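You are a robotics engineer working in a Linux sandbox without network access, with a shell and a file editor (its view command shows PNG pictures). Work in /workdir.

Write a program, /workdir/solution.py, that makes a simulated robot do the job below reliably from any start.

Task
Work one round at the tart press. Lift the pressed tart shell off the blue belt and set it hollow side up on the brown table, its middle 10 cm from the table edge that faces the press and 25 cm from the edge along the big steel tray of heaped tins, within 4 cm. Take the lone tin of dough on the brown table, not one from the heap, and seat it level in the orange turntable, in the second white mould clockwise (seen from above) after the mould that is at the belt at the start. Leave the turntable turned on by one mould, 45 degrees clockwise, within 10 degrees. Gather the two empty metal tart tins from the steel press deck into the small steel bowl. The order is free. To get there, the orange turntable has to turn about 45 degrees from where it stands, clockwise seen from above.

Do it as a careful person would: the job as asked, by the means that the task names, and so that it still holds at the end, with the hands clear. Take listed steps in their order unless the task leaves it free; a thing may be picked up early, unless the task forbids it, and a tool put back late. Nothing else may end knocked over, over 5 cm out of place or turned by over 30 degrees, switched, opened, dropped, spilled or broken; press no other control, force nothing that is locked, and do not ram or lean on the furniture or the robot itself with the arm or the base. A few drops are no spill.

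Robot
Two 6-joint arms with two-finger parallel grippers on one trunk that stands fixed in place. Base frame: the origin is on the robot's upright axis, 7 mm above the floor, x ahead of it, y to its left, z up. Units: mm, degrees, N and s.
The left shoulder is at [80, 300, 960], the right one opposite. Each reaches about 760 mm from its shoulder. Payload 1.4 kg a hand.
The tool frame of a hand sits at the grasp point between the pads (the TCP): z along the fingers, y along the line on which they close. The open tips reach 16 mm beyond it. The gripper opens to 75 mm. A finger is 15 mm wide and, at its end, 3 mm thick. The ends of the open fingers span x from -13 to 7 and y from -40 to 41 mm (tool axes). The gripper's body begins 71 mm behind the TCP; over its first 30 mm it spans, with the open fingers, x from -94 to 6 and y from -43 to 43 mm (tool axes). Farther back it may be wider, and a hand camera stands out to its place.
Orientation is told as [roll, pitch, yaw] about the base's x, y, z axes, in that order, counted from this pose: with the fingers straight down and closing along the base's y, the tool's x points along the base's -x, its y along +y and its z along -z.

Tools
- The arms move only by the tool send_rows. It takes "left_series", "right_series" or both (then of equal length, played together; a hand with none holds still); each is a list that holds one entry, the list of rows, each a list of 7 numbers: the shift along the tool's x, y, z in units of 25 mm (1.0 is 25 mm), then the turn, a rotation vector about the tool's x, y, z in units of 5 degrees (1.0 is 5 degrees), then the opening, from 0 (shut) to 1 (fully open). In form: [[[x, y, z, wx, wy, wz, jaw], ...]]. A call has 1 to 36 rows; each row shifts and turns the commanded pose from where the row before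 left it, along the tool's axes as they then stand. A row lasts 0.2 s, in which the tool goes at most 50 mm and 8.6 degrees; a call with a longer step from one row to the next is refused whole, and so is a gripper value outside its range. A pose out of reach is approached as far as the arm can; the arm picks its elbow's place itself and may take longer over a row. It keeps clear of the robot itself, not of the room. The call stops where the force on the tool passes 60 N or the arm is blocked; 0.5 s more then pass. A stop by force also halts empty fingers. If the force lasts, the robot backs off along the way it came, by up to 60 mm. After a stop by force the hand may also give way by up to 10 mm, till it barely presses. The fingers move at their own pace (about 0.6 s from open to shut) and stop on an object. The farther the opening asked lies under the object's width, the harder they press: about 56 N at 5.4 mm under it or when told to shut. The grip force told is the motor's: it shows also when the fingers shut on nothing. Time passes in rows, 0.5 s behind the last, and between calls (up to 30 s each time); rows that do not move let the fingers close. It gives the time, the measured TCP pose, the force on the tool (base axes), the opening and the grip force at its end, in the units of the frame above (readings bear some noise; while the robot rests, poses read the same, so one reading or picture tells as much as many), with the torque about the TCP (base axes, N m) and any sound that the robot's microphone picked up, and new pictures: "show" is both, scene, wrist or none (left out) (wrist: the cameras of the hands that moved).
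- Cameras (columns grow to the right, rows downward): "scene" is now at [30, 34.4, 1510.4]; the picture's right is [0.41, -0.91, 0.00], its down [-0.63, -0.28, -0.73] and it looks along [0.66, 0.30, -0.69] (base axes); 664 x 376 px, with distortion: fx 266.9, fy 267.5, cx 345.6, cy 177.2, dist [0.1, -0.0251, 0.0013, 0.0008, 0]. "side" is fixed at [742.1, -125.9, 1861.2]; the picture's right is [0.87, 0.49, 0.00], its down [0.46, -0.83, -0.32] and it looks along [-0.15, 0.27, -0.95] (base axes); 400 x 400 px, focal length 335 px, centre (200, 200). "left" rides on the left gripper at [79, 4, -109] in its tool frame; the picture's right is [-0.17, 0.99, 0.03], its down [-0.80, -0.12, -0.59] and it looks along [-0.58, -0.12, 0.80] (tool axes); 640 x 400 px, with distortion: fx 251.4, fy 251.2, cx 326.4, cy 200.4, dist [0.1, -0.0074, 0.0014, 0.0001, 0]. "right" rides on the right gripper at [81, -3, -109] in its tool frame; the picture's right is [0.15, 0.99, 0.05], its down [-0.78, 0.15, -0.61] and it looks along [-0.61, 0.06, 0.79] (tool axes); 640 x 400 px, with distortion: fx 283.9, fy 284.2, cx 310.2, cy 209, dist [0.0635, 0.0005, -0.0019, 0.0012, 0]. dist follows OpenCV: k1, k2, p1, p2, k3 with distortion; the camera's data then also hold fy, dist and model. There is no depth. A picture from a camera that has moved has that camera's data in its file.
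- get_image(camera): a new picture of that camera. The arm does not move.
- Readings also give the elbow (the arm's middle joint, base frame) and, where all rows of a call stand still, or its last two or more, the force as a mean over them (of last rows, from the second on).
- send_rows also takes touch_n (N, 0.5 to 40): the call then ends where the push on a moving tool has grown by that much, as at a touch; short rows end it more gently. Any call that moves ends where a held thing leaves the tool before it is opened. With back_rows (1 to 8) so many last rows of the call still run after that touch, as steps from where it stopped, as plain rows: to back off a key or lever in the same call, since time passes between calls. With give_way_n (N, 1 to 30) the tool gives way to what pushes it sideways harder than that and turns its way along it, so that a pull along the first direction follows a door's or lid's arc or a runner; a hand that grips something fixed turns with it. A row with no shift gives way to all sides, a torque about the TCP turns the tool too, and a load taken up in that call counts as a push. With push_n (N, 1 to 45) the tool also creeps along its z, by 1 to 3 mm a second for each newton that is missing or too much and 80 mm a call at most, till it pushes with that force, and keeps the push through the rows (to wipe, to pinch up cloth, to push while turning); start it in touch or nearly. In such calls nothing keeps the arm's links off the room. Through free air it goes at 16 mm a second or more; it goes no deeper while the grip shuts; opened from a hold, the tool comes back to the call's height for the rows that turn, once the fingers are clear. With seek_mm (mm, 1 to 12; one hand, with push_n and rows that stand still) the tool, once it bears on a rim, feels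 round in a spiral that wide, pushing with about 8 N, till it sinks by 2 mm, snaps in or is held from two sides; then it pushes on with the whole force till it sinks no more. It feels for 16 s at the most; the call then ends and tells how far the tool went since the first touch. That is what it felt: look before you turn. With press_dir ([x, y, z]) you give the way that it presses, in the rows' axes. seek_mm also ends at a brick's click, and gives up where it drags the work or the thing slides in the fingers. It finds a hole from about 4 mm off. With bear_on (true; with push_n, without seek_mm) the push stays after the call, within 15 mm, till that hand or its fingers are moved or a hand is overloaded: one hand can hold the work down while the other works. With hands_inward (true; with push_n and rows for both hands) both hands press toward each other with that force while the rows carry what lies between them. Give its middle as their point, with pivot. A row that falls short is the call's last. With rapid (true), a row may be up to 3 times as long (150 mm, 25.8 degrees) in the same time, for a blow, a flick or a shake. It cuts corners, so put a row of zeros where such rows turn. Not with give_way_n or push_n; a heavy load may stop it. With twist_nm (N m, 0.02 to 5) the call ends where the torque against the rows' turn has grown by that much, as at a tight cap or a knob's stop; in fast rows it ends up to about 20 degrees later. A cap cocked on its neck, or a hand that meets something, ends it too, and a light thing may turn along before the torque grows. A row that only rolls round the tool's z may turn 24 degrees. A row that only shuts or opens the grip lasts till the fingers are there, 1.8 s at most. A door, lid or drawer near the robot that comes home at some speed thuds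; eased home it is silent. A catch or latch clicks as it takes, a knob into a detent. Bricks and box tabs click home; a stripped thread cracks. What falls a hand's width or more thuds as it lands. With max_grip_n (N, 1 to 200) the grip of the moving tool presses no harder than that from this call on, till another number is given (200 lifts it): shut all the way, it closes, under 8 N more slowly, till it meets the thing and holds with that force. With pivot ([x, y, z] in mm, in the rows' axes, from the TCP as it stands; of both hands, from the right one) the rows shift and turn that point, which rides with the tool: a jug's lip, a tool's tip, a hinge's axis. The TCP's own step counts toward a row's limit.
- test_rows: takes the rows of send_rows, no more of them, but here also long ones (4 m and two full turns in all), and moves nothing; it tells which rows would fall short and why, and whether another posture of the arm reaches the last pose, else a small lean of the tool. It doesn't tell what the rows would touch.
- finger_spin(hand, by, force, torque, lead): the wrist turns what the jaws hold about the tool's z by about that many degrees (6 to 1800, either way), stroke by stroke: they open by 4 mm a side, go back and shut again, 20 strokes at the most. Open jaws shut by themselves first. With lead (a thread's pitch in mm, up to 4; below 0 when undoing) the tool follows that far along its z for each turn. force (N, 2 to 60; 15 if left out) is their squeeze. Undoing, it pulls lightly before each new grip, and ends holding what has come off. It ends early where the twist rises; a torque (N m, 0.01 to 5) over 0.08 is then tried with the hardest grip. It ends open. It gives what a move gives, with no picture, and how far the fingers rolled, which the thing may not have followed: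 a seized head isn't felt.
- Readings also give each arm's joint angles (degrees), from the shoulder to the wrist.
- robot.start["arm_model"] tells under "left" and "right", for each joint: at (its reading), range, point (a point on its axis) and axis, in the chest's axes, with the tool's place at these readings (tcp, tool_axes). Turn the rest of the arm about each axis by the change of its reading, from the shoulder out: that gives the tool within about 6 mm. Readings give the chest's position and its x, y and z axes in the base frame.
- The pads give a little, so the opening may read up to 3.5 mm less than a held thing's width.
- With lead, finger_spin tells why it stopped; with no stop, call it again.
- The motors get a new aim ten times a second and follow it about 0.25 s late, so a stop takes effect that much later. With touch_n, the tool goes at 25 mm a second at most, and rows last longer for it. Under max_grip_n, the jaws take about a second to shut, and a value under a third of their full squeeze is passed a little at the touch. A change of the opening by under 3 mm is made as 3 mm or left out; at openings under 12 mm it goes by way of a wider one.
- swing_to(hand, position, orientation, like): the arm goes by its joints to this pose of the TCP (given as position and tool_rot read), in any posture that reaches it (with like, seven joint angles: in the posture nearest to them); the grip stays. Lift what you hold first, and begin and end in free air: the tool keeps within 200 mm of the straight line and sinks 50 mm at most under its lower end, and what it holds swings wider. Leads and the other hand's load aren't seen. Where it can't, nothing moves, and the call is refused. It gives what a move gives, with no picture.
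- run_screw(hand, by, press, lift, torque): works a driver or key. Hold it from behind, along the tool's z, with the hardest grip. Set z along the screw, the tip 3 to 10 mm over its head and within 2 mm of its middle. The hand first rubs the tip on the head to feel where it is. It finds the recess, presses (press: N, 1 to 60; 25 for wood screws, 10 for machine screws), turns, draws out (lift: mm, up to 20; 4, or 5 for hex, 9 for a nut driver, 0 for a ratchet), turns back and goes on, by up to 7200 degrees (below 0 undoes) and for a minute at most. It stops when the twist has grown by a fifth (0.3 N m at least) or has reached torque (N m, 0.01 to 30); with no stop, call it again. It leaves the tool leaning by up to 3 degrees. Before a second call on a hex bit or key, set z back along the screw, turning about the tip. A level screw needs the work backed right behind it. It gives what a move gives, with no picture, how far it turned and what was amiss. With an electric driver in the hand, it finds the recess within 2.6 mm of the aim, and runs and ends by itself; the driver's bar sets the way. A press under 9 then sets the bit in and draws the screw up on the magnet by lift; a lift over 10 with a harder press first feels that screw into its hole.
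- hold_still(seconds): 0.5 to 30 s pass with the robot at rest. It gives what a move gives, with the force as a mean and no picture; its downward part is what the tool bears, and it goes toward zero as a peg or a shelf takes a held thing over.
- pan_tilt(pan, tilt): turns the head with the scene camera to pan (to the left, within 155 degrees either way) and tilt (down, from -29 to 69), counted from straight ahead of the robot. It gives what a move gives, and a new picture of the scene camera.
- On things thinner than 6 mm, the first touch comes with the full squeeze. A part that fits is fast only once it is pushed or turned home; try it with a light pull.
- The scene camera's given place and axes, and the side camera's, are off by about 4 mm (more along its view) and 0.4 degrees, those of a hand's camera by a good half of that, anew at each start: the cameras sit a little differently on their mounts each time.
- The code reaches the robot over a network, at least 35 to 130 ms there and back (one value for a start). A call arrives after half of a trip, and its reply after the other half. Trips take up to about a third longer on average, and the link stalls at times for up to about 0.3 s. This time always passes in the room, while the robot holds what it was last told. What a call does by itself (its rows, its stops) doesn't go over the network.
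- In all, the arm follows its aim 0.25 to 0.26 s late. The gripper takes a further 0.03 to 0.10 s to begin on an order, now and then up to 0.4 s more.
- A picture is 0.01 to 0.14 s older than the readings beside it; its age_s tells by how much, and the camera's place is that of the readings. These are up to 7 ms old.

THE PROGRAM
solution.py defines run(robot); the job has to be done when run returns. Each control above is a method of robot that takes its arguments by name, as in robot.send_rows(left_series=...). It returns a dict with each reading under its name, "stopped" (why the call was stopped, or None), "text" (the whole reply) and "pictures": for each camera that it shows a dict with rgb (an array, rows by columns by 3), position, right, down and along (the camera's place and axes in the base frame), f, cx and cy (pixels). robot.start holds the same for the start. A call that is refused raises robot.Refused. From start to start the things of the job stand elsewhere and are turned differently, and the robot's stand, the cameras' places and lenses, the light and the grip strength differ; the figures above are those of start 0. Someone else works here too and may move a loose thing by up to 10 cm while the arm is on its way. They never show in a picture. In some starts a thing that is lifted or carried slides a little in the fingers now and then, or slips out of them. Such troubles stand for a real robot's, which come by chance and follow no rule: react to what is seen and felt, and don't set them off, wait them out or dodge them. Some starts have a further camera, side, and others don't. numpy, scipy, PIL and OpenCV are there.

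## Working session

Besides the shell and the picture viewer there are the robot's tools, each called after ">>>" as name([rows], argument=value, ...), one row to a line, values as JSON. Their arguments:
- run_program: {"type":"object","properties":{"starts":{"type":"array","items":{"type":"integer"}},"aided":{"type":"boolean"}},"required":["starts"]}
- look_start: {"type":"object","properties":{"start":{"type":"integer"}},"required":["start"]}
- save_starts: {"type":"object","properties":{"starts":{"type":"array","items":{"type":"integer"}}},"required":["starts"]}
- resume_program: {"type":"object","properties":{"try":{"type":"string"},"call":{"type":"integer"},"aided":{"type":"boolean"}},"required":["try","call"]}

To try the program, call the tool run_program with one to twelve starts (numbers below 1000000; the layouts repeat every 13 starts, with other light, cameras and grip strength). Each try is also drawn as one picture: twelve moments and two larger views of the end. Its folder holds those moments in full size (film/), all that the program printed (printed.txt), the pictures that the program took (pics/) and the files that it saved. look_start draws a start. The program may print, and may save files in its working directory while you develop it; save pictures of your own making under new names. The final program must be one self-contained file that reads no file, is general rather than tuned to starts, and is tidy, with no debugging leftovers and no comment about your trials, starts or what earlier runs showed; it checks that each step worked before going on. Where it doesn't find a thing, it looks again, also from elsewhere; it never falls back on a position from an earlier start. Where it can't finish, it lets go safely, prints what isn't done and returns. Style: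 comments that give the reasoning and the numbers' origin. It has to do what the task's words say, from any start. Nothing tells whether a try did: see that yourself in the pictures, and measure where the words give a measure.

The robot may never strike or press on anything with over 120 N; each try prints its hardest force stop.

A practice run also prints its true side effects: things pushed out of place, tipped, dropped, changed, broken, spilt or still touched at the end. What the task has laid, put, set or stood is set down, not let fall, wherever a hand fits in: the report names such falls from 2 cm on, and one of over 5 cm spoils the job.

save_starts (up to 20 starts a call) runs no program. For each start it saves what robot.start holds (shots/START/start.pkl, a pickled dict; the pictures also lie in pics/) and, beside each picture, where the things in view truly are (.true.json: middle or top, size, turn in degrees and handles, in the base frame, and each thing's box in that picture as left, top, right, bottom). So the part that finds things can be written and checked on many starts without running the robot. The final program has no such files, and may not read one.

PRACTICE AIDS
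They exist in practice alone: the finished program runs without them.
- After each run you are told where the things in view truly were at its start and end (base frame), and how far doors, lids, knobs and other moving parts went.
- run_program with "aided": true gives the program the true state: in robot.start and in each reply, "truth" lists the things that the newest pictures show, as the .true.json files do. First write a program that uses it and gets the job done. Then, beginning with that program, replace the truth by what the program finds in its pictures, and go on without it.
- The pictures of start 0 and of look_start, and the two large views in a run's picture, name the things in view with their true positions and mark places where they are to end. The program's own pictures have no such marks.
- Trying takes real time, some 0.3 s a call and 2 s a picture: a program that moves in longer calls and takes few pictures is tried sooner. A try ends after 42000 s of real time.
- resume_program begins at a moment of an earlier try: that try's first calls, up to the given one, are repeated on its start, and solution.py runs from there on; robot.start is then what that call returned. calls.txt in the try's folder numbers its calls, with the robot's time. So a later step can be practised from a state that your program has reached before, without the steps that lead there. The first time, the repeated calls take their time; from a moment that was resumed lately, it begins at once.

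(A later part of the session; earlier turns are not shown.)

```bash
cd /workdir && ls && wc -l src/*.py e3.py && cat runs/004_start0/dbg.txt | tail -50
```

```text
e1.py
e2.py
e3.py
lay.py
lib0.py
mon.py
pics
runs
shots
solution.py
src
start0
summ.py
t1.py
t2.py
t3.py
t4.py
t5.py
t6.py
t7.py
t8.py
t9.py
tmp
vis0.py
vis1.py
   27 src/dev.py
  104 src/p1_base.py
  168 src/p2_vision.py
  294 src/p3_arm.py
   88 e3.py
  681 total
[2] anchor [-0.5 -0.5 -0.8]
[4]  seen ejector pin [7.1 2.9 4.1] 1.00 lean 0.79
[4]  seen ejector pin [ 7.9 11.8 11.1] 0.75 lean 0.74
[4]  seen ejector pin [-8.2  3.1 -3.4] 1.00 lean 2.65
[4]  seen ejector pin [ 0.2 -0.8 -2.6] 1.00 lean 1.67
[6]  seen ejector pin [-0.2 -2.6  0.3] 1.00 lean 0.12
[6]  seen ejector pin [ 0.4 -3.5  0.3] 1.00 lean 0.27
[8]  seen ejector pin [1.  2.  0.3] 1.00 lean 0.30
[8]  seen ejector pin [0.4 2.2 2.5] 1.00 lean 0.07
[8]  seen ejector pin [-15.6  -3.6  15. ] 0.81 lean 10.77
[10]  seen ejector pin [-0.8 -2.6  0.2] 1.00 lean 0.84
[10]  seen ejector pin [ 0.3 -2.7 -2.9] 0.93 lean 6.93
[10]  seen ejector pin [ 1.4 -2.  -1. ] 1.00 lean 0.35
[10]  seen ejector pin [ 0.9 -2.1 -0.8] 0.75 lean 0.48
[10] cal [-0.7  0.4  0.5  1.2  1.9  4.1 -0.   0.   0.   0.  -0.  -0.   1.   5.6 -4.8  0.1] [-0.1  1.5  1.7]
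[14]  missed empty tin
```

```bash
cd /workdir && cat src/p1_base.py src/p2_vision.py
```

```text
"""One round at the tart press.

The head camera maps the work place. The arms' readings are degrees off, so each
arm learns its own errors from the round things that its hand camera sees, and
looks again from close by before every grip and every release.

Units are mm, degrees and N. A pose is a 4 x 4 matrix in the base frame.
"""
from dataclasses import dataclass
from itertools import product

import cv2
import numpy as np
from scipy.ndimage import gaussian_filter, map_coordinates
from scipy.optimize import least_squares
from scipy.spatial.transform import Rotation

X, Y, Z = np.eye(3)


class Trouble(Exception):
    """A step did not work out; the text tells what was seen or felt."""


# ---------------------------------------------------------------- geometry

def length(vectors):
    return np.linalg.norm(vectors, axis=-1)


def unit(vectors):
    return vectors / (length(vectors)[..., None] + 1e-12)


def dot(a, b):
    return np.sum(a * b, axis=-1)


def level(vectors):
    """The horizontal part."""
    return vectors * np.array([1.0, 1.0, 0.0])


def bearing(vectors):
    return np.degrees(np.arctan2(vectors[..., 1], vectors[..., 0]))


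def angle_between(a, b):
    return np.degrees(np.arccos(np.clip(dot(unit(a), unit(b)), -1, 1)))


def wrap(degrees, period=360.0):
    return (degrees + period / 2) % period - period / 2


def turn(axis, degrees):
    """The rotation about a unit axis; an array of angles gives a stack of them."""
    angle = np.radians(degrees)[..., None, None]
    cross = np.cross(np.eye(3), axis)
    return np.eye(3) + np.sin(angle) * cross + (1 - np.cos(angle)) * (cross @ cross)


def facing(normal):
    """The least rotation that takes z to the normal."""
    return turn(unit(np.cross(Z, normal) + 1e-9 * X), angle_between(Z, normal))


def pose(position, rotation=np.eye(3)):
    position = np.asarray(position, float)
    matrix = np.zeros(np.broadcast_shapes(position.shape[:-1], rotation.shape[:-2]) + (4, 4))
    matrix[..., :3, :3], matrix[..., :3, 3], matrix[..., 3, 3] = rotation, position, 1
    return matrix


def shifted(frame, shift):
    return pose(frame[..., :3, 3] + shift, frame[..., :3, :3])


def out_of(frame, points):
    """Points given in a frame (or in each of a stack of frames), in its parent's axes."""
    origin = frame[..., None, :3, 3] if frame.ndim > 2 else frame[:3, 3]
    return np.asarray(points, float) @ np.swapaxes(frame[..., :3, :3], -1, -2) + origin


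def into(frame, points):
    return (points - frame[:3, 3]) @ frame[:3, :3]


def circle(radius, count):
    return turn(Z, np.arange(count) * 360 / count) @ (radius * X)


FINGERS_DOWN = np.diag([-1.0, 1.0, -1.0])


def aim(azimuth, pitch, roll=0.0):
    """Tool axes with the fingers toward the azimuth, pitch below level; roll 0 has level jaws."""
    return turn(Z, azimuth) @ turn(Y, pitch - 90.0) @ FINGERS_DOWN @ turn(Z, roll)


def choices(*ranges):
    """All combinations of the ranges, as one array for each range."""
    return np.array(list(product(*ranges)), float).T


# ---------------------------------------------------------------- pictures

@dataclass(frozen=True)
class Kind:
    """A kind of round thing, and how its rim shows in a picture."""
    name: str
    radius: float    # of the line that shows, measured in calibrated hand pictures
    height: float    # of that line over what the thing stands on
    channel: str
    mark: str


PIN = Kind("ejector pin", 13.95, 0.0, "grey", "dark line")
TIN = Kind("empty tin", 33.2, 12.5, "grey", "bright line")
DOUGH = Kind("tin of dough", 33.8, 13.0, "blue", "bright line")
BOWL = Kind("bowl", 49.5, 60.5, "blue", "bright line")
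SHELL = Kind("tart shell", 35.2, 13.5, "pastry", "outline")


@dataclass
class Sighting:
    centre: np.ndarray
    normal: np.ndarray
    score: float


class Picture:
    """A picture with its camera's pose and lens."""

    def __init__(self, data, place=None):
        self.place = given_place(data) if place is None else place
        self.eye = self.place[:3, 3]
        self.focal = np.array([data["f"], data.get("fy", data["f"])])
        self.middle = np.array([data["cx"], data["cy"]])
        self.distortion = data.get("dist", np.zeros(5))
        # Logarithms make edges and hues independent of the exposure; the 12
        # grey levels added keep the grain in dark parts from counting.
        smooth = gaussian_filter(np.asarray(data["rgb"], np.float32), (0.6, 0.6, 0))
        red, green, blue = np.moveaxis(np.log(smooth + 12), -1, 0)
        self.channels = {"grey": (red + green + blue) / 3, "blue": blue,
                         "redness": red - green, "yellowness": green - blue,
                         "pastry": np.clip(green - blue, 0.1, 0.55)}
        self.hidden = np.zeros(red.shape, np.uint8)

    def pixels(self, points):
        x, y, depth = np.moveaxis(into(self.place, points), -1, 0)
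        x, y = x / np.maximum(depth, 1e-3), y / np.maximum(depth, 1e-3)
        k1, k2, p1, p2, k3 = self.distortion
        r2 = np.minimum(x * x + y * y, 3)    # the polynomial folds back outside the picture
        gain = 1 + r2 * (k1 + r2 * (k2 + r2 * k3)) + 2 * np.clip(p1 * y + p2 * x, -0.1, 0.1)
        return np.stack([x * gain + p2 * r2, y * gain + p1 * r2], -1) * self.focal + self.middle

    def values(self, channel, pixels):
        return map_coordinates(self.channels[channel], [pixels[..., 1], pixels[..., 0]],
                               order=1, mode="nearest")

    def colour(self, channel, points):
        return self.values(channel, self.pixels(points))

    def shows(self, points):
        pixels = self.pixels(points)
        inner = np.clip(pixels, 3, np.array(self.hidden.shape[::-1]) - 4)
        column, row = np.moveaxis(np.round(inner).astype(int), -1, 0)
        return (pixels == inner).all(-1) & (self.hidden[row, column] == 0)

    def hide(self, corners):
        """Leave out what lies behind a convex body."""
        outline = np.clip(self.pixels(corners), -5000, 5000).astype(np.int32)
        cv2.fillConvexPoly(self.hidden, cv2.convexHull(outline), 1)

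    def snap(self, pixels, normals, reach, channel, mark):
        """Slide each pixel along its normal to the strongest mark; gives places and strengths."""
        tries = pixels[:, None] + normals[:, None] * np.arange(-reach, reach + 0.1, 0.25)[:, None]

        def at(offset):
            return self.values(channel, tries + offset * normals[:, None])

        if mark == "outline":
            strength = at(-0.7) - at(0.7)
        else:
            strength = (2 * at(0) - at(-1.5) - at(1.5)) * (1 if mark == "bright line" else -1)
        return tries[np.arange(len(pixels)), strength.argmax(1)], strength.max(1)

    def rings(self, kind, near, reach, normal=Z, scales=(1.0,), count=1):
        """The best places for the kind's rim within reach of a point, in the plane through it.

        The picture is laid onto that plane, where a rim is a circle. Its score is
        1 when edges run along it all round, and 0 on plain or random ground. A
        circle that is too large or too small lies nearer to the camera or farther.
        """
        step = kind.radius / 28
        grid = plane_grid(reach + 1.35 * kind.radius, step)
        points = out_of(pose(near, facing(normal)), grid)
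        flat = self.colour(kind.channel, points)
        seen = cv2.erode(self.shows(points).astype(np.uint8), np.ones((3, 3)))
        slope = gaussian_filter(flat, 1, order=(0, 1)) + 1j * gaussian_filter(flat, 1, order=(1, 0))
        # Squaring drops the edges' sign; slopes under 1.5 % a step are mostly grain.
        edges = seen * slope ** 2 / (np.abs(slope) ** 2 + 0.015 ** 2)
        spokes = plane_grid(40, 1) @ [1, 1j, 0]
        scores = []
        for scale in scales:
            band = np.exp(-((np.abs(spokes) - 28 * scale) / 1.5) ** 2 / 2)
            kernel = band / band.sum() * np.exp(2j * np.angle(spokes))
            scores.append(cv2.filter2D(edges.real, -1, kernel.real)
                          + cv2.filter2D(edges.imag, -1, kernel.imag))
        scores = np.array(scores) * (length(grid) <= reach)
        found = []
        for _ in range(count):
            size, row, column = np.unravel_index(scores.argmax(), scores.shape)
            centre = self.eye + (points[row, column] - self.eye) / scales[size]
            found.append(Sighting(centre, normal, scores.max()))
            scores = scores * (length(grid - grid[row, column]) > kind.radius)
        return found

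    def refine(self, kind, rough, lean=3.0):
        """Fit a rim's place and lean to its line; the score is the share of the rim found."""
        rim = circle(kind.radius, 72)

        def frame(fit):
            return pose(fit[:3], facing(rough.normal) @ turn(X, fit[3]) @ turn(Y, fit[4]))

        def misses(fit):
            return dot(self.pixels(out_of(frame(fit), rim)) - marks, normals)

        fit = np.r_[rough.centre, 0, 0]
        for reach in (5, 3, 2):
            points = out_of(frame(fit), rim)
            pixels = self.pixels(points)
            normals = unit((np.roll(pixels, -1, 0) - np.roll(pixels, 1, 0))[:, ::-1] * [1, -1])
            normals *= np.sign(np.sum(normals * (pixels - pixels.mean(0))))
            marks, strength = self.snap(pixels, normals, reach, kind.channel, kind.mark)
            used = self.shows(points) & (strength > 0.04)
            if used.sum() < 12:
                return Sighting(rough.centre, rough.normal, 0.0)
            fit = least_squares(lambda f: np.r_[misses(f)[used] / 0.7, 3 * f[3:] / lean],
                                fit, loss="soft_l1").x
        return Sighting(fit[:3], frame(fit)[:3, 2], np.mean(used & (np.abs(misses(fit)) < 1.5)))

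    def find(self, kind, near, reach, normal=Z, lean=3.0):
        """The kind's rim near a point in a hand's picture, or None; its size gives its distance."""
        for rough in self.rings(kind, near, reach, normal, np.arange(0.8, 1.22, 0.05), count=3):
            # Rims in full view score 0.7 to 0.9, chance circles up to about 0.45.
            if rough.score > 0.5:
                fine = self.refine(kind, rough, lean)
                if fine.score > 0.55 and self.coloured_like(kind, fine):
                    return fine
        return None

    def coloured_like(self, kind, sighting):
        """Whether the inside of a rim is pastry where it should be, and only there."""
        disc = np.concatenate([circle(share * kind.radius, 16) for share in (0.2, 0.4, 0.6)])
        points = out_of(pose(sighting.centre, facing(sighting.normal)), disc)
        pastry = np.median(self.colour("yellowness", points)) > 0.35
        return pastry == (kind in (DOUGH, SHELL))


def given_place(data):
    axes = np.array([data["right"], data["down"], data["along"]]).T
    return pose(data["position"], Rotation.from_matrix(axes).as_matrix())


def plane_grid(half, step):
    """A square of points in the plane z = 0, rows along y."""
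    ticks = step * np.arange(-int(half / step), int(half / step) + 1)
    x, y = np.meshgrid(ticks, ticks)
    return np.stack([x, y, 0 * x], -1).astype(float)
```

```bash
cd /workdir && cat src/p3_arm.py e3.py src/dev.py mon.py
```

```text
# ---------------------------------------------------------------- the arms

OPEN = 75.0
TIP = np.array([-2.0, 0.0, 16.0])    # midway between the finger ends, in the tool frame


class Chain:
    """An arm's kinematics as the readings have them.

    The angles used here are: azimuth, shoulder from upright, elbow from straight,
    wrist pitch from straight, wrist swing to the left, and roll.
    """
    # The arm model's ranges in these angles, less 3 degrees. The elbow stays bent,
    # since rows fall short at the least error when the arm is straight.
    LOW = np.array([-145.0, -85.0, 12.0, -71.0, -85.0, -115.0])
    HIGH = np.array([145.0, 115.0, 158.0, 98.0, 85.0, 115.0])

    def __init__(self, model, chest):
        point, axis = np.array(model["point"]) + chest, np.array(model["axis"])
        wrist = point[5] + axis[5] * dot(point[6] - point[5], axis[5])
        self.base = np.array([point[0, 0], point[0, 1], point[1, 2]])
        self.links = length(np.diff([self.base, point[1], point[3], point[4], wrist], axis=0))
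        self.tool = np.array(model["tool_axes"]) @ (np.array(model["tcp"]) + chest - wrist)

    def forward(self, joints):
        angles = np.moveaxis(joints, -1, 0)
        axes = turn(Z, angles[0])
        place = self.base + self.links[0] * axes[..., 0]
        for link in (1, 2, 3):
            axes = axes @ turn(Y, angles[link])
            place = place + self.links[link] * axes[..., 2]
        axes = axes @ turn(X, -angles[4]) @ turn(Z, angles[5])
        return pose(place + axes @ self.tool, axes)

    def inverse(self, tool):
        """The angles for a pose, elbow up; out of reach the elbow comes out straight."""
        neck, upper, fore, knuckle = self.links
        fingers, back = tool[..., :3, 2], tool[..., :3, 0]
        wrist = tool[..., :3, 3] - tool[..., :3, :3] @ self.tool - self.base
        ahead = unit(level(wrist))
        swing = np.arcsin(np.clip(dot(fingers, np.cross(Z, ahead)), -1, 1))
        pitch = np.arctan2(dot(fingers, ahead), fingers[..., 2]) % (2 * np.pi)
        far = dot(wrist, ahead) - neck - knuckle * np.sin(pitch)
        high = wrist[..., 2] - knuckle * np.cos(pitch)
        elbow = np.arccos(np.clip((far ** 2 + high ** 2 - upper ** 2 - fore ** 2)
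                                  / (2 * upper * fore), -1, 1))
        shoulder = np.arctan2(far, high) - np.arctan2(fore * np.sin(elbow),
                                                      upper + fore * np.cos(elbow))
        unrolled = ahead * np.cos(pitch)[..., None] - Z * np.sin(pitch)[..., None]
        roll = np.arctan2(dot(np.cross(unrolled, back), fingers), dot(unrolled, back))
        angles = [np.radians(bearing(wrist)), shoulder, elbow, pitch - shoulder - elbow, swing, roll]
        return np.degrees(np.stack(angles, -1))


class Calibration:
    """Where a hand truly is for given readings, fitted to all that its camera has seen.

    The unknowns are an offset and a gain for each joint, the wrist's droop under
    the gripper's weight, and a shift that also takes up the head camera's error.
    """
    # Their spreads follow from the stated 2 to 6 degrees at the hand.
    SPREAD = np.r_[1.0, 1.5, 1.5, 2.5, 2.5, 3.0, [0.015] * 6, 1.0, 6.0, 6.0, 6.0]
    USUAL = np.r_[np.zeros(12), 1.0, np.zeros(3)]
    MID_POSTURE = np.array([0.0, 45.0, 50.0, 60.0, 0.0, 0.0])

    def __init__(self, chain):
        self.chain = chain
        self.errors = self.USUAL.copy()
        self.sightings = []

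    def deflection(self, joints, errors):
        angles = errors[:6] + errors[6:12] * (joints - self.MID_POSTURE)
        angles[..., 3] += errors[12] * np.sin(np.radians(joints[..., 1:4].sum(-1)))
        return angles

    def tool(self, joints, errors=None):
        errors = self.errors if errors is None else errors
        return shifted(self.chain.forward(joints + self.deflection(joints, errors)), errors[13:])

    def joints(self, tool):
        true = self.chain.inverse(shifted(tool, -self.errors[13:]))
        joints = true
        for _ in range(3):
            joints = true - self.deflection(joints, self.errors)
        return joints

    def add(self, joints, eye, seen, known, doubt):
        """Note that a point, known in the room to a horizontal doubt, was seen in the tool frame."""
        distance = length(seen - eye)
        ray = self.tool(joints)[:3, :3] @ unit(seen - eye)
        # A rim's direction is good to a pixel and the play in the joints, its distance to 2 %.
        spread = ((1 + distance / 400) ** 2 * np.eye(3) + (0.02 * distance) ** 2 * np.outer(ray, ray)
                  + doubt ** 2 * np.diag([1, 1, 0]))
        values, vectors = np.linalg.eigh(spread)
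        self.sightings.append((joints, np.r_[seen, 1], known, vectors / np.sqrt(values) @ vectors.T))

    def fit(self):
        joints, seen, known, weights = map(np.array, zip(*self.sightings))

        def misses(errors):
            miss = np.einsum("nij,nj->ni", self.tool(joints, errors), seen)[:, :3] - known
            return np.r_[np.einsum("nij,nj->ni", weights, miss).ravel(),
                         (errors - self.USUAL) / self.SPREAD]

        self.errors = least_squares(misses, self.errors, x_scale=self.SPREAD,
                                    loss="soft_l1", f_scale=1.5).x


def finger_corners(opening, side):
    """A finger's wedge in the tool frame, as the pictures show it: four corners at each of three levels."""
    sections = ((16, -7, 4, 3), (-12, -26, 7, 7), (-65, -94, 7, 28))    # z, x from, x to, thickness
    return np.array([[(x, side * (opening / 2 + y), z) for x in (low, high) for y in (0, thick)]
                     for z, low, high, thick in sections], float)


class Arm:
    """One arm, commanded in true poses."""
    # Friction lets each joint rest about this far short of its command (from the readings).
    FRICTION = np.array([0.25, 0.6, 0.5, 0.35, 0.35, 0.3])

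    def __init__(self, robot, side):
        self.robot, self.side = robot, side
        start = robot.start
        self.chain = Chain(start["arm_model"][side], np.array(start["chest position"]))
        self.calibration = Calibration(self.chain)
        self.read(start)
        camera = start["pictures"][side]
        self.given_mount = np.linalg.inv(self.reading) @ given_place(camera)
        self.mount = self.given_mount
        self.finger_pictures = []
        self.command = self.joints
        self.heading = np.zeros(6)    # the way each joint last went
        self.command_known = False
        self.opening = min(self.width, OPEN)
        self.load = None              # the thing in the fingers
        self.hold = None              # its rim's pose in the tool frame

    # What the arm knows

    def read(self, reply):
        angles = Rotation.from_euler("xyz", reply[self.side + "_tool_rot"], degrees=True)
        self.reading = pose(reply[self.side + "_position"], angles.as_matrix() @ FINGERS_DOWN)
        self.joints = self.chain.inverse(self.reading)
        self.width = reply[self.side + "_grip_width"]
        self.reply = reply

    @property
    def tool(self):
        return self.calibration.tool(self.joints)

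    def azimuth(self, points):
        return bearing(points - self.chain.base)

    def reaches(self, tools, spare=4.0):
        """Whether the joints have that many degrees to spare; the elbow keeps twice as many."""
        joints = self.calibration.joints(tools)
        return ((joints > Chain.LOW + spare * np.array([1, 1, 2, 1, 1, 1]))
                & (joints < Chain.HIGH - spare)).all(-1)

    def outline(self, opening):
        """Points over the fingers, the gripper's body and the camera, in the tool frame."""
        parts = []
        for side in (1, -1):
            end, neck, root = finger_corners(opening, side)
            parts += [*np.linspace(end, neck, 8), *np.linspace(neck, root, 12)[1:]]
        parts.append(choices((-94, -44, 6), (-50, 0, 50), (-71, -100)).T)
        parts += [circle(40, 8) + [-44, 0, z] for z in (-130, -170)]
        # The camera is a cube of some 26 mm behind its lens.
        parts.append(out_of(self.mount, choices((-13, 13), (-13, 13), (-24, 2)).T))
        return np.concatenate(parts)

    # Looking

    def look(self):
        data = self.robot.get_image(camera=self.side)["pictures"][self.side]
        if self.width > OPEN - 1 and len(self.finger_pictures) < 5:
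            self.finger_pictures.append(Picture(data, self.given_mount))
            self.fit_mount()
        self.joints = self.chain.inverse(given_place(data) @ np.linalg.inv(self.given_mount))
        tool = self.tool
        picture = Picture(data, tool @ self.mount)
        for side in (1, -1):
            picture.hide(out_of(tool, finger_corners(self.width, side).reshape(-1, 3)))
        picture.hide(out_of(tool, choices((-95, 9), (-70, 70), (-110, -64)).T))
        picture.hidden = cv2.dilate(picture.hidden, np.ones((7, 7)))
        return picture

    def fit_mount(self):
        """Find the camera's place on the hand, given only to 2 or 3 mm, from the open fingers' outline."""
        # The outline of a finger from its root round the tip, from the pad's plane;
        # it is the mean over many cameras, whose own errors cancel.
        corners = np.array([[6, 19.2, -42], [6, 6.9, -12.5], [6, 2.7, 11],
                            [0, 0, 18], [-14, 0, 8.1], [-26, 0, -10.2]]) + Y * OPEN / 2
        lens = self.finger_pictures[0]
        points, inward = [], []
        for side, first in product((1, -1), (0, 1, 3, 4)):
            ends = corners[first:first + 2] * [1, side, 1]
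            along = side * unit(np.diff(lens.pixels(ends), axis=0)[0])
            points += list(np.linspace(*ends, 10)[1:-1])
            inward += [along[::-1] * [1, -1]] * 8
        points, inward = np.array(points), np.array(inward)
        shifts = plane_grid(6, 0.5).reshape(-1, 3) @ self.given_mount[:3, :3].T
        pixels = lens.pixels(points - shifts[:, None])
        contrast = sum(np.clip(picture.values("grey", pixels - 1.5 * inward)
                               - picture.values("grey", pixels + 1.5 * inward), -0.3, 0.3)
                       for picture in self.finger_pictures)
        shift = shifts[contrast.sum(1).argmax()]
        for reach in (3, 2):
            marks, strength = map(np.array, zip(*[
                picture.snap(lens.pixels(points - shift), inward, reach, "grey", "outline")
                for picture in self.finger_pictures]))
            shift = least_squares(
                lambda s: np.r_[2 * dot(lens.pixels(points - s) - marks, inward)[strength > 0.06], s],
                shift, loss="soft_l1").x
        self.mount = shifted(self.given_mount, shift)

    # Moving

    def send(self, rows, **options):
        """Play rows of shift and turn; a stop or a row that falls short is trouble."""
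        rows = [[*map(float, row), self.opening / OPEN] for row in rows]
        for first in range(0, len(rows), 36):
            reply = self.robot.send_rows(**{self.side + "_series": [rows[first:first + 36]]}, **options)
            self.read(reply)
            if reply["stopped"] or "out of reach" in reply["text"]:
                self.command, self.command_known = self.joints, False
                raise Trouble(f"the {self.side} arm stopped: {reply['stopped'] or 'out of reach'}")

    def anchor(self):
        """Rows are relative, and a stop leaves the command unknown; a swing on the spot sets it anew."""
        if not self.command_known:
            here, reply = self.joints, self.reply
            self.read(self.robot.swing_to(hand=self.side, position=reply[self.side + "_position"],
                                          orientation=reply[self.side + "_tool_rot"],
                                          like=reply[self.side + "_joint angles"]))
            self.command, self.command_known = here, True

    def follow(self, postures, speed):
        """Go through postures at a speed in mm/s.

        The rows are laid out by the joints, so all lie within reach, and they
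        start and end slowly, so that the soft arm does not swing past its aim.
        """
        corners = np.vstack([self.command, np.clip(postures, Chain.LOW, Chain.HIGH)])
        way = np.concatenate([np.linspace(a, b, 20) for a, b in zip(corners, corners[1:])])
        steps = self.rows_along(way)
        rows_needed = np.maximum(25 * length(steps[:, :3]) / (0.2 * speed), 5 * length(steps[:, 3:]) / 8)
        progress = np.r_[0, np.cumsum(rows_needed)]
        pace = np.r_[0.5, np.ones(int(progress[-1])), 0.6, 0.25]
        stops = np.r_[0, np.cumsum(pace)] / pace.sum() * progress[-1]
        path = np.stack([np.interp(stops, progress, angles) for angles in way.T], -1)
        last = corners[-1] - corners[-2]
        self.heading = np.where(np.abs(last) > 0.02, np.sign(last), self.heading)
        self.command = corners[-1]
        self.send(self.rows_along(path))

    def rows_along(self, postures):
        tools = self.chain.forward(postures)
        steps = np.linalg.inv(tools[:-1]) @ tools[1:]
        return np.c_[steps[:, :3, 3] / 25, Rotation.from_matrix(steps[:, :3, :3]).as_rotvec(degrees=True) / 5]

    def slide(self, tool, speed=60.0):
        """Go to a pose along a straight line."""
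        start = self.tool
        spin = Rotation.from_matrix(start[:3, :3].T @ tool[:3, :3]).as_rotvec()
        shares = np.linspace(0, 1, 9)[1:, None]
        line = self.calibration.joints(pose(start[:3, 3] + shares * (tool - start)[:3, 3],
                                            start[:3, :3] @ Rotation.from_rotvec(shares * spin).as_matrix()))
        # A joint that has to move is led by most of its friction; the others keep their command.
        moves = np.diff(np.vstack([self.joints, line]), axis=0)
        moving = np.abs(moves).sum(0) > self.FRICTION
        self.follow(line + np.where(moving, 0.6 * self.FRICTION * np.sign(moves),
                                    self.command - self.joints), speed)

    def settle(self, tool, tolerance=1.2):
        """Nudge the command until the fingertips have got to the pose, in free air."""
        goal = self.calibration.joints(tool)
        for _ in range(7):
            if length(out_of(self.tool, TIP) - out_of(tool, TIP)) < tolerance:
                break
            miss = np.where(np.abs(goal - self.joints) > 0.1 * self.FRICTION, goal - self.joints, 0)
            # A joint that turns back first has to cross its band of friction.
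            command = self.command + miss + self.FRICTION * np.sign(miss) * (miss * self.heading < 0)
            self.follow([np.clip(command, goal - 2.5, goal + 2.5)], 40.0)

    def set_jaws(self, opening, force=None):
        """Open or shut the fingers, and wait for them: a limited grip takes over a second."""
        self.opening = opening
        if force is None:
            self.send(np.zeros((3, 6)))
        else:
            self.send(np.zeros((8, 6)), max_grip_n=force)


def run(robot):
    things=robot.start['truth']
    g=lambda n,th=None:[np.array(t.get('centre',t.get('top'))) for t in (th or things) if t['name']==n]
    T=g('orange turntable')[0]; tb=g('brown table')[0]
    room=pose([T[0],T[1],tb[2]],turn(Z,bearing(tb-T)+23.95)); W=lambda *p:out_of(room,p); top=tb[2]
    def tru(name,near):
        c=[t for t in _LOG[-1].get('truth',[]) if t['name']==name]
        if not c: return None
        t=min(c,key=lambda t:length(np.array(t['centre'])-near)); return (np.array(t['centre']),t.get('tilt'),t.get('yaw'),t.get('now'))
    A=Arm(robot,'left'); A.opening=OPEN
    def steep(p,roll=0,hi=80):
        for pitch in range(hi,10,-1):
            t=pose(p,aim(A.azimuth(p),pitch,roll))
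            if A.reaches(t): return t
    def go(t): A.follow([A.calibration.joints(t)],200)
    go(steep(A.tool[:3,3]+90*Z)); p=A.reading[:3,3]; A.anchor(); D('anchor',A.reading[:3,3]-p)
    pins=out_of(room@pose(57.5*Z,turn(Z,-86.9)),circle(135,8))
    def learn(marks,reach):
        pic=A.look(); tool=A.tool; out=[]
        for kind,P,doubt in marks:
            if not pic.shows(P) or unit(pic.eye-P)[2]<.2 or length(pic.eye-P)>24*kind.radius: out.append(None); continue
            s=pic.find(kind,P,reach)
            if s: D(' seen',kind.name,s.centre-P,s.score,'lean',angle_between(s.normal,Z)); A.calibration.add(A.joints,A.mount[:3,3],into(tool,s.centre),P,doubt)
            else: D(' missed',kind.name)
            out.append(s and into(tool,s.centre))
        A.calibration.fit()
        return [None if o is None else out_of(A.tool,o) for o in out]
    PM=[(PIN,p,1) for p in pins]
    for v,roll,hi in ((-135,0,80),(-135,70,70),(-135,-70,70),(-170,0,55)):
        go(steep(W(8,v,180),roll,hi)); learn(PM,40)
    D('cal',A.calibration.errors,A.mount[:3,3]-A.given_mount[:3,3])
    def pinch(c,slope,roll,depth=11,r=32.5):
        R=aim(A.azimuth(c),slope,roll); rim=c-r*unit(level(R[:,2]))
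        return pose(rim-R@(TIP-depth*Z),R)
    def settle(t,tol=1.2):
        n=len(_LOG); e0=out_of(A.tool,TIP)-out_of(t,TIP); A.settle(t,tol); D('settle',e0,len(_LOG)-n,out_of(A.tool,TIP)-out_of(t,TIP))
    def held(kind,t,c,name):
        hold=np.linalg.inv(t)@pose(c); pic=A.look(); e=A.tool@hold
        s=pic.find(kind,e[:3,3],20,e[:3,2],10)
        D('held',A.width,s and (into(A.tool,s.centre),A.tool[:3,:3].T@s.normal*100,s.score),'exp',hold[:3,3],hold[:3,2]*100,'true',tru(name,e[:3,3]),e[:3,3])
    # tin
    c=level(g('browned tart tin')[0])+Z*(top+12.5)
    go(shifted(pinch(c,55,90),110*Z)); go(shifted(pinch(c,55,90),45*Z)); A.set_jaws(26)
    c,=learn([(TIN,c,3)],40); t=pinch(c,55,90)
    A.slide(shifted(t,-22*t[:3,2]+3*Z)); settle(shifted(t,-22*t[:3,2]+3*Z)); c,=learn([(TIN,c,3)],20); t=pinch(c,55,90,6)
    A.slide(t,40); settle(t,2); A.look(); A.set_jaws(0,15); A.look(); D('tin grip',A.width,tru('browned tart tin',c))
    A.slide(shifted(t,50*Z)); held(TIN,t,c,'browned tart tin')
    b=level(g('small steel bowl')[0])+Z*(top+60.5)
    go(shifted(t,110*Z)); go(pinch(b+50*Z,55,90)); b2,=learn([(BOWL,b,3)],40); b=b if b2 is None else b2
    held(TIN,t,c,'browned tart tin')
    t=pinch(b+20*Z,60,90); A.slide(t); settle(t); t=pinch(b-22*Z,62,90); A.slide(t,40); D('err',A.tool[:3,3]-t[:3,3]); A.look(); D(tru('browned tart tin',b),tru('small steel bowl',b))
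    A.set_jaws(14); A.look(); D(tru('browned tart tin',b)); A.slide(shifted(t,-50*t[:3,2])); go(pinch(b+70*Z,55,90)); A.look(); D(tru('browned tart tin',b),tru('small steel bowl',b))
    # dough
    c=[level(p)+Z*(top+13) for p in g('tin of dough') if into(room,p)[1]>-420][0]
    A.opening=OPEN
    def across(c,pitch,depth=7):
        R=aim(A.azimuth(c),pitch); return pose(c+R[:,2]*depth/np.sin(np.radians(pitch))-R@TIP,R)
    pitch=next(p for p in range(75,30,-1) if A.reaches(across(c+20*Z,p))); D('pitch',pitch)
    go(steep(c+110*Z-40*unit(level(c-A.chain.base)))); go(steep(across(c+55*Z,pitch)[:3,3])); c,=learn([(DOUGH,c,3)],40)
    for i in range(3):
        t=across(c+20*Z,pitch)
        if i==0: A.slide(t)
        settle(t); s=A.look().find(DOUGH,c,15); D('dough',s and (s.centre-c,into(A.tool,s.centre),s.score))
        if s: c=s.centre
        if s and abs(into(A.tool,s.centre)[1])<.8: break
    t=across(c,pitch); A.slide(t,30); settle(t,1.5); A.look(); D(tru('tin of dough',c)); A.set_jaws(0,10); D('dough grip',A.width)
    A.slide(shifted(t,-60*t[:3,2])); held(DOUGH,t,c,'tin of dough')
    m=pins[0]+13*Z
    go(steep(W(300,-260,130),0,pitch)); go(across(m+70*Z,pitch)); held(DOUGH,t,c,'tin of dough'); learn(PM,20)
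    t=across(m+22*Z,pitch); A.slide(t); settle(t); learn(PM,20); t=across(m+7*Z,pitch); A.slide(t,25); D('err',A.tool[:3,3]-t[:3,3]); A.look(); D(tru('tin of dough',m),m)
    A.set_jaws(OPEN); A.slide(shifted(t,40*Z)); go(steep(m+70*Z)); s=A.look().find(DOUGH,m,20); D('seated',tru('tin of dough',m),s and (s.centre-m,angle_between(s.normal,Z)))
    # turntable
    def notch(a,z):
        p=out_of(room,turn(Z,a)@(172*X)+z*Z); R=aim(A.azimuth(p),60); return pose(p-R@TIP,R)
    A.opening=0; go(notch(-64.4,100)); settle(notch(-64.4,100)); A.slide(notch(-64.4,52),40); settle(notch(-64.4,52),2)
    for a0,a1 in ((-64.4,-75),(-75,-90),(-90,-103),(-103,-114.5)):
        A.follow([A.calibration.joints(notch(a,52)) for a in np.linspace(a0,a1,6)[1:]],30); F=A.reply['left_wrist_force']; A.look(); D('turn',a1,A.tool[:3,3]-notch(a1,52)[:3,3],F,tru('orange turntable',T))
    A.slide(notch(-110,54),30); A.slide(notch(-110,130)); A.look(); D(tru('orange turntable',T))
    # shell
    c=level(g('tart shell')[0])+Z*(top+71); A.opening=24
    slope=next(p for p in range(50,20,-1) if A.reaches(pinch(c,p,90))); D('slope',slope)
    t=pinch(c,slope,90); go(steep(W(200,-200,170),90,55)); go(shifted(t,-50*t[:3,2]+15*Z)); c,=learn([(SHELL,c,3)],40); t=pinch(c,slope,90)
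    A.slide(shifted(t,-22*t[:3,2]+3*Z)); settle(shifted(t,-22*t[:3,2]+3*Z)); c,=learn([(SHELL,c,3)],20); t=pinch(c,slope,90,7,33.5)
    A.slide(t,30); settle(t,2); A.look(); D(tru('tart shell',c)); A.set_jaws(0,4); A.look(); D('shell grip',A.width,A.reply['left_grasp_force'],tru('tart shell',c))
    A.slide(shifted(t,30*Z-25*t[:3,2])); held(SHELL,t,c,'tart shell')
    goal=W(469,-190,13.5); go(pinch(goal+100*Z,slope,90)); t2=pinch(goal+20*Z,slope+5,90,7,33.5); A.slide(t2); settle(t2); held(SHELL,t,c,'tart shell')
    t=pinch(goal+2*Z,slope+5,90,7,33.5); A.slide(t,25); D('err',A.tool[:3,3]-t[:3,3]); A.look(); D(tru('tart shell',goal)); A.set_jaws(16); A.slide(shifted(t,-50*t[:3,2]),40); A.look(); D(tru('tart shell',goal),goal)

# ======================= DEV HARNESS (not part of the final program)
import pickle as _pickle, traceback as _tb, builtins as _b
np.set_printoptions(precision=1, suppress=True, linewidth=200)
_LOG=[]; _TXT=[]
def D(*a):
    _TXT.append(f"[{len(_LOG)-1}] "+" ".join(f"{x:.2f}" if isinstance(x,(float,np.floating)) else str(x) for x in a))
class _Proxy:
    def __init__(s,r): s._r=r; s.start=r.start; s.Refused=r.Refused; _LOG.append(dict(r.start,tag='start'))
    def __getattr__(s,n):
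        f=getattr(s._r,n)
        def g(**k):
            tag='/'.join(fr.name for fr in _tb.extract_stack()[:-1] if fr.name not in('run','_run','<module>','_run_code','_run_module_as_main','send','follow','<lambda>','w'))
            try: r=f(**k)
            except Exception as e: D('REFUSED',n,e); _LOG.append(dict(tag='refused')); raise
            _LOG.append(dict(r,tag=tag[-40:],call=n,args=k))
            extra=[l for l in r.get('text','').split('\n') if l and not l.startswith(('left_','right_','chest','head','time','left joints','right joints'))]
            if extra and n!='get_image': D('   TEXT',tag[-40:],extra)
            return r
        return g
_run=run
def run(robot):
    try: _run(_Proxy(robot))
    finally:
        for r in _LOG:
            if 'pictures' in r: r['pictures']={c:dict(p,rgb=None,png=cv2.imencode('.png',np.asarray(p['rgb'])[:,:,::-1])[1]) for c,p in r['pictures'].items()}
        _pickle.dump(_LOG,open('log.pkl','wb')); open('dbg.txt','w').write('\n'.join(_TXT)+'\n')
import pickle,sys,cv2,numpy as np
def load(run):
    L=pickle.load(open(f'{run}/log.pkl','rb'))
    for r in L:
        for p in r.get('pictures',{}).values():
            if p.get('png') is not None: p['rgb']=np.ascontiguousarray(cv2.imdecode(p['png'],1)[:,:,::-1])
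    return L
def grid(ims,cols,scale=1):
    h=max(i.shape[0] for i in ims);w=max(i.shape[1] for i in ims)
    ims=[cv2.copyMakeBorder(i,0,h-i.shape[0],0,w-i.shape[1],0) for i in ims]
    while len(ims)%cols: ims.append(ims[0]*0)
    g=np.vstack([np.hstack(ims[i:i+cols]) for i in range(0,len(ims),cols)])
    return cv2.resize(g,None,fx=scale,fy=scale,interpolation=cv2.INTER_AREA if scale<1 else cv2.INTER_CUBIC)
if __name__=='__main__':
    L=load(sys.argv[1]); cols=int(sys.argv[2]); sc=float(sys.argv[3]); ims=[]
    items=sys.argv[4:] or [f'{i}:{c}' for i,r in enumerate(L) if i for c in r.get('pictures',{})]
    for it in items:
        i,c=(it+':').split(':')[:2]; r=L[int(i)]; c=c or list(r['pictures'])[0]
        c={'l':'left','r':'right','s':'scene','d':'side'}.get(c,c)
        im=r['pictures'][c]['rgb'][:,:,::-1].copy(); cv2.putText(im,f"{i} {r['tag']}",(5,20),0,0.7,(0,255,0),2); ims.append(im)
    cv2.imwrite('tmp/a.png',grid(ims,cols,sc))
```

```bash
cd /workdir && python3 mon.py runs/004_start0 2 1 10 14
```

```text
(no output)
```

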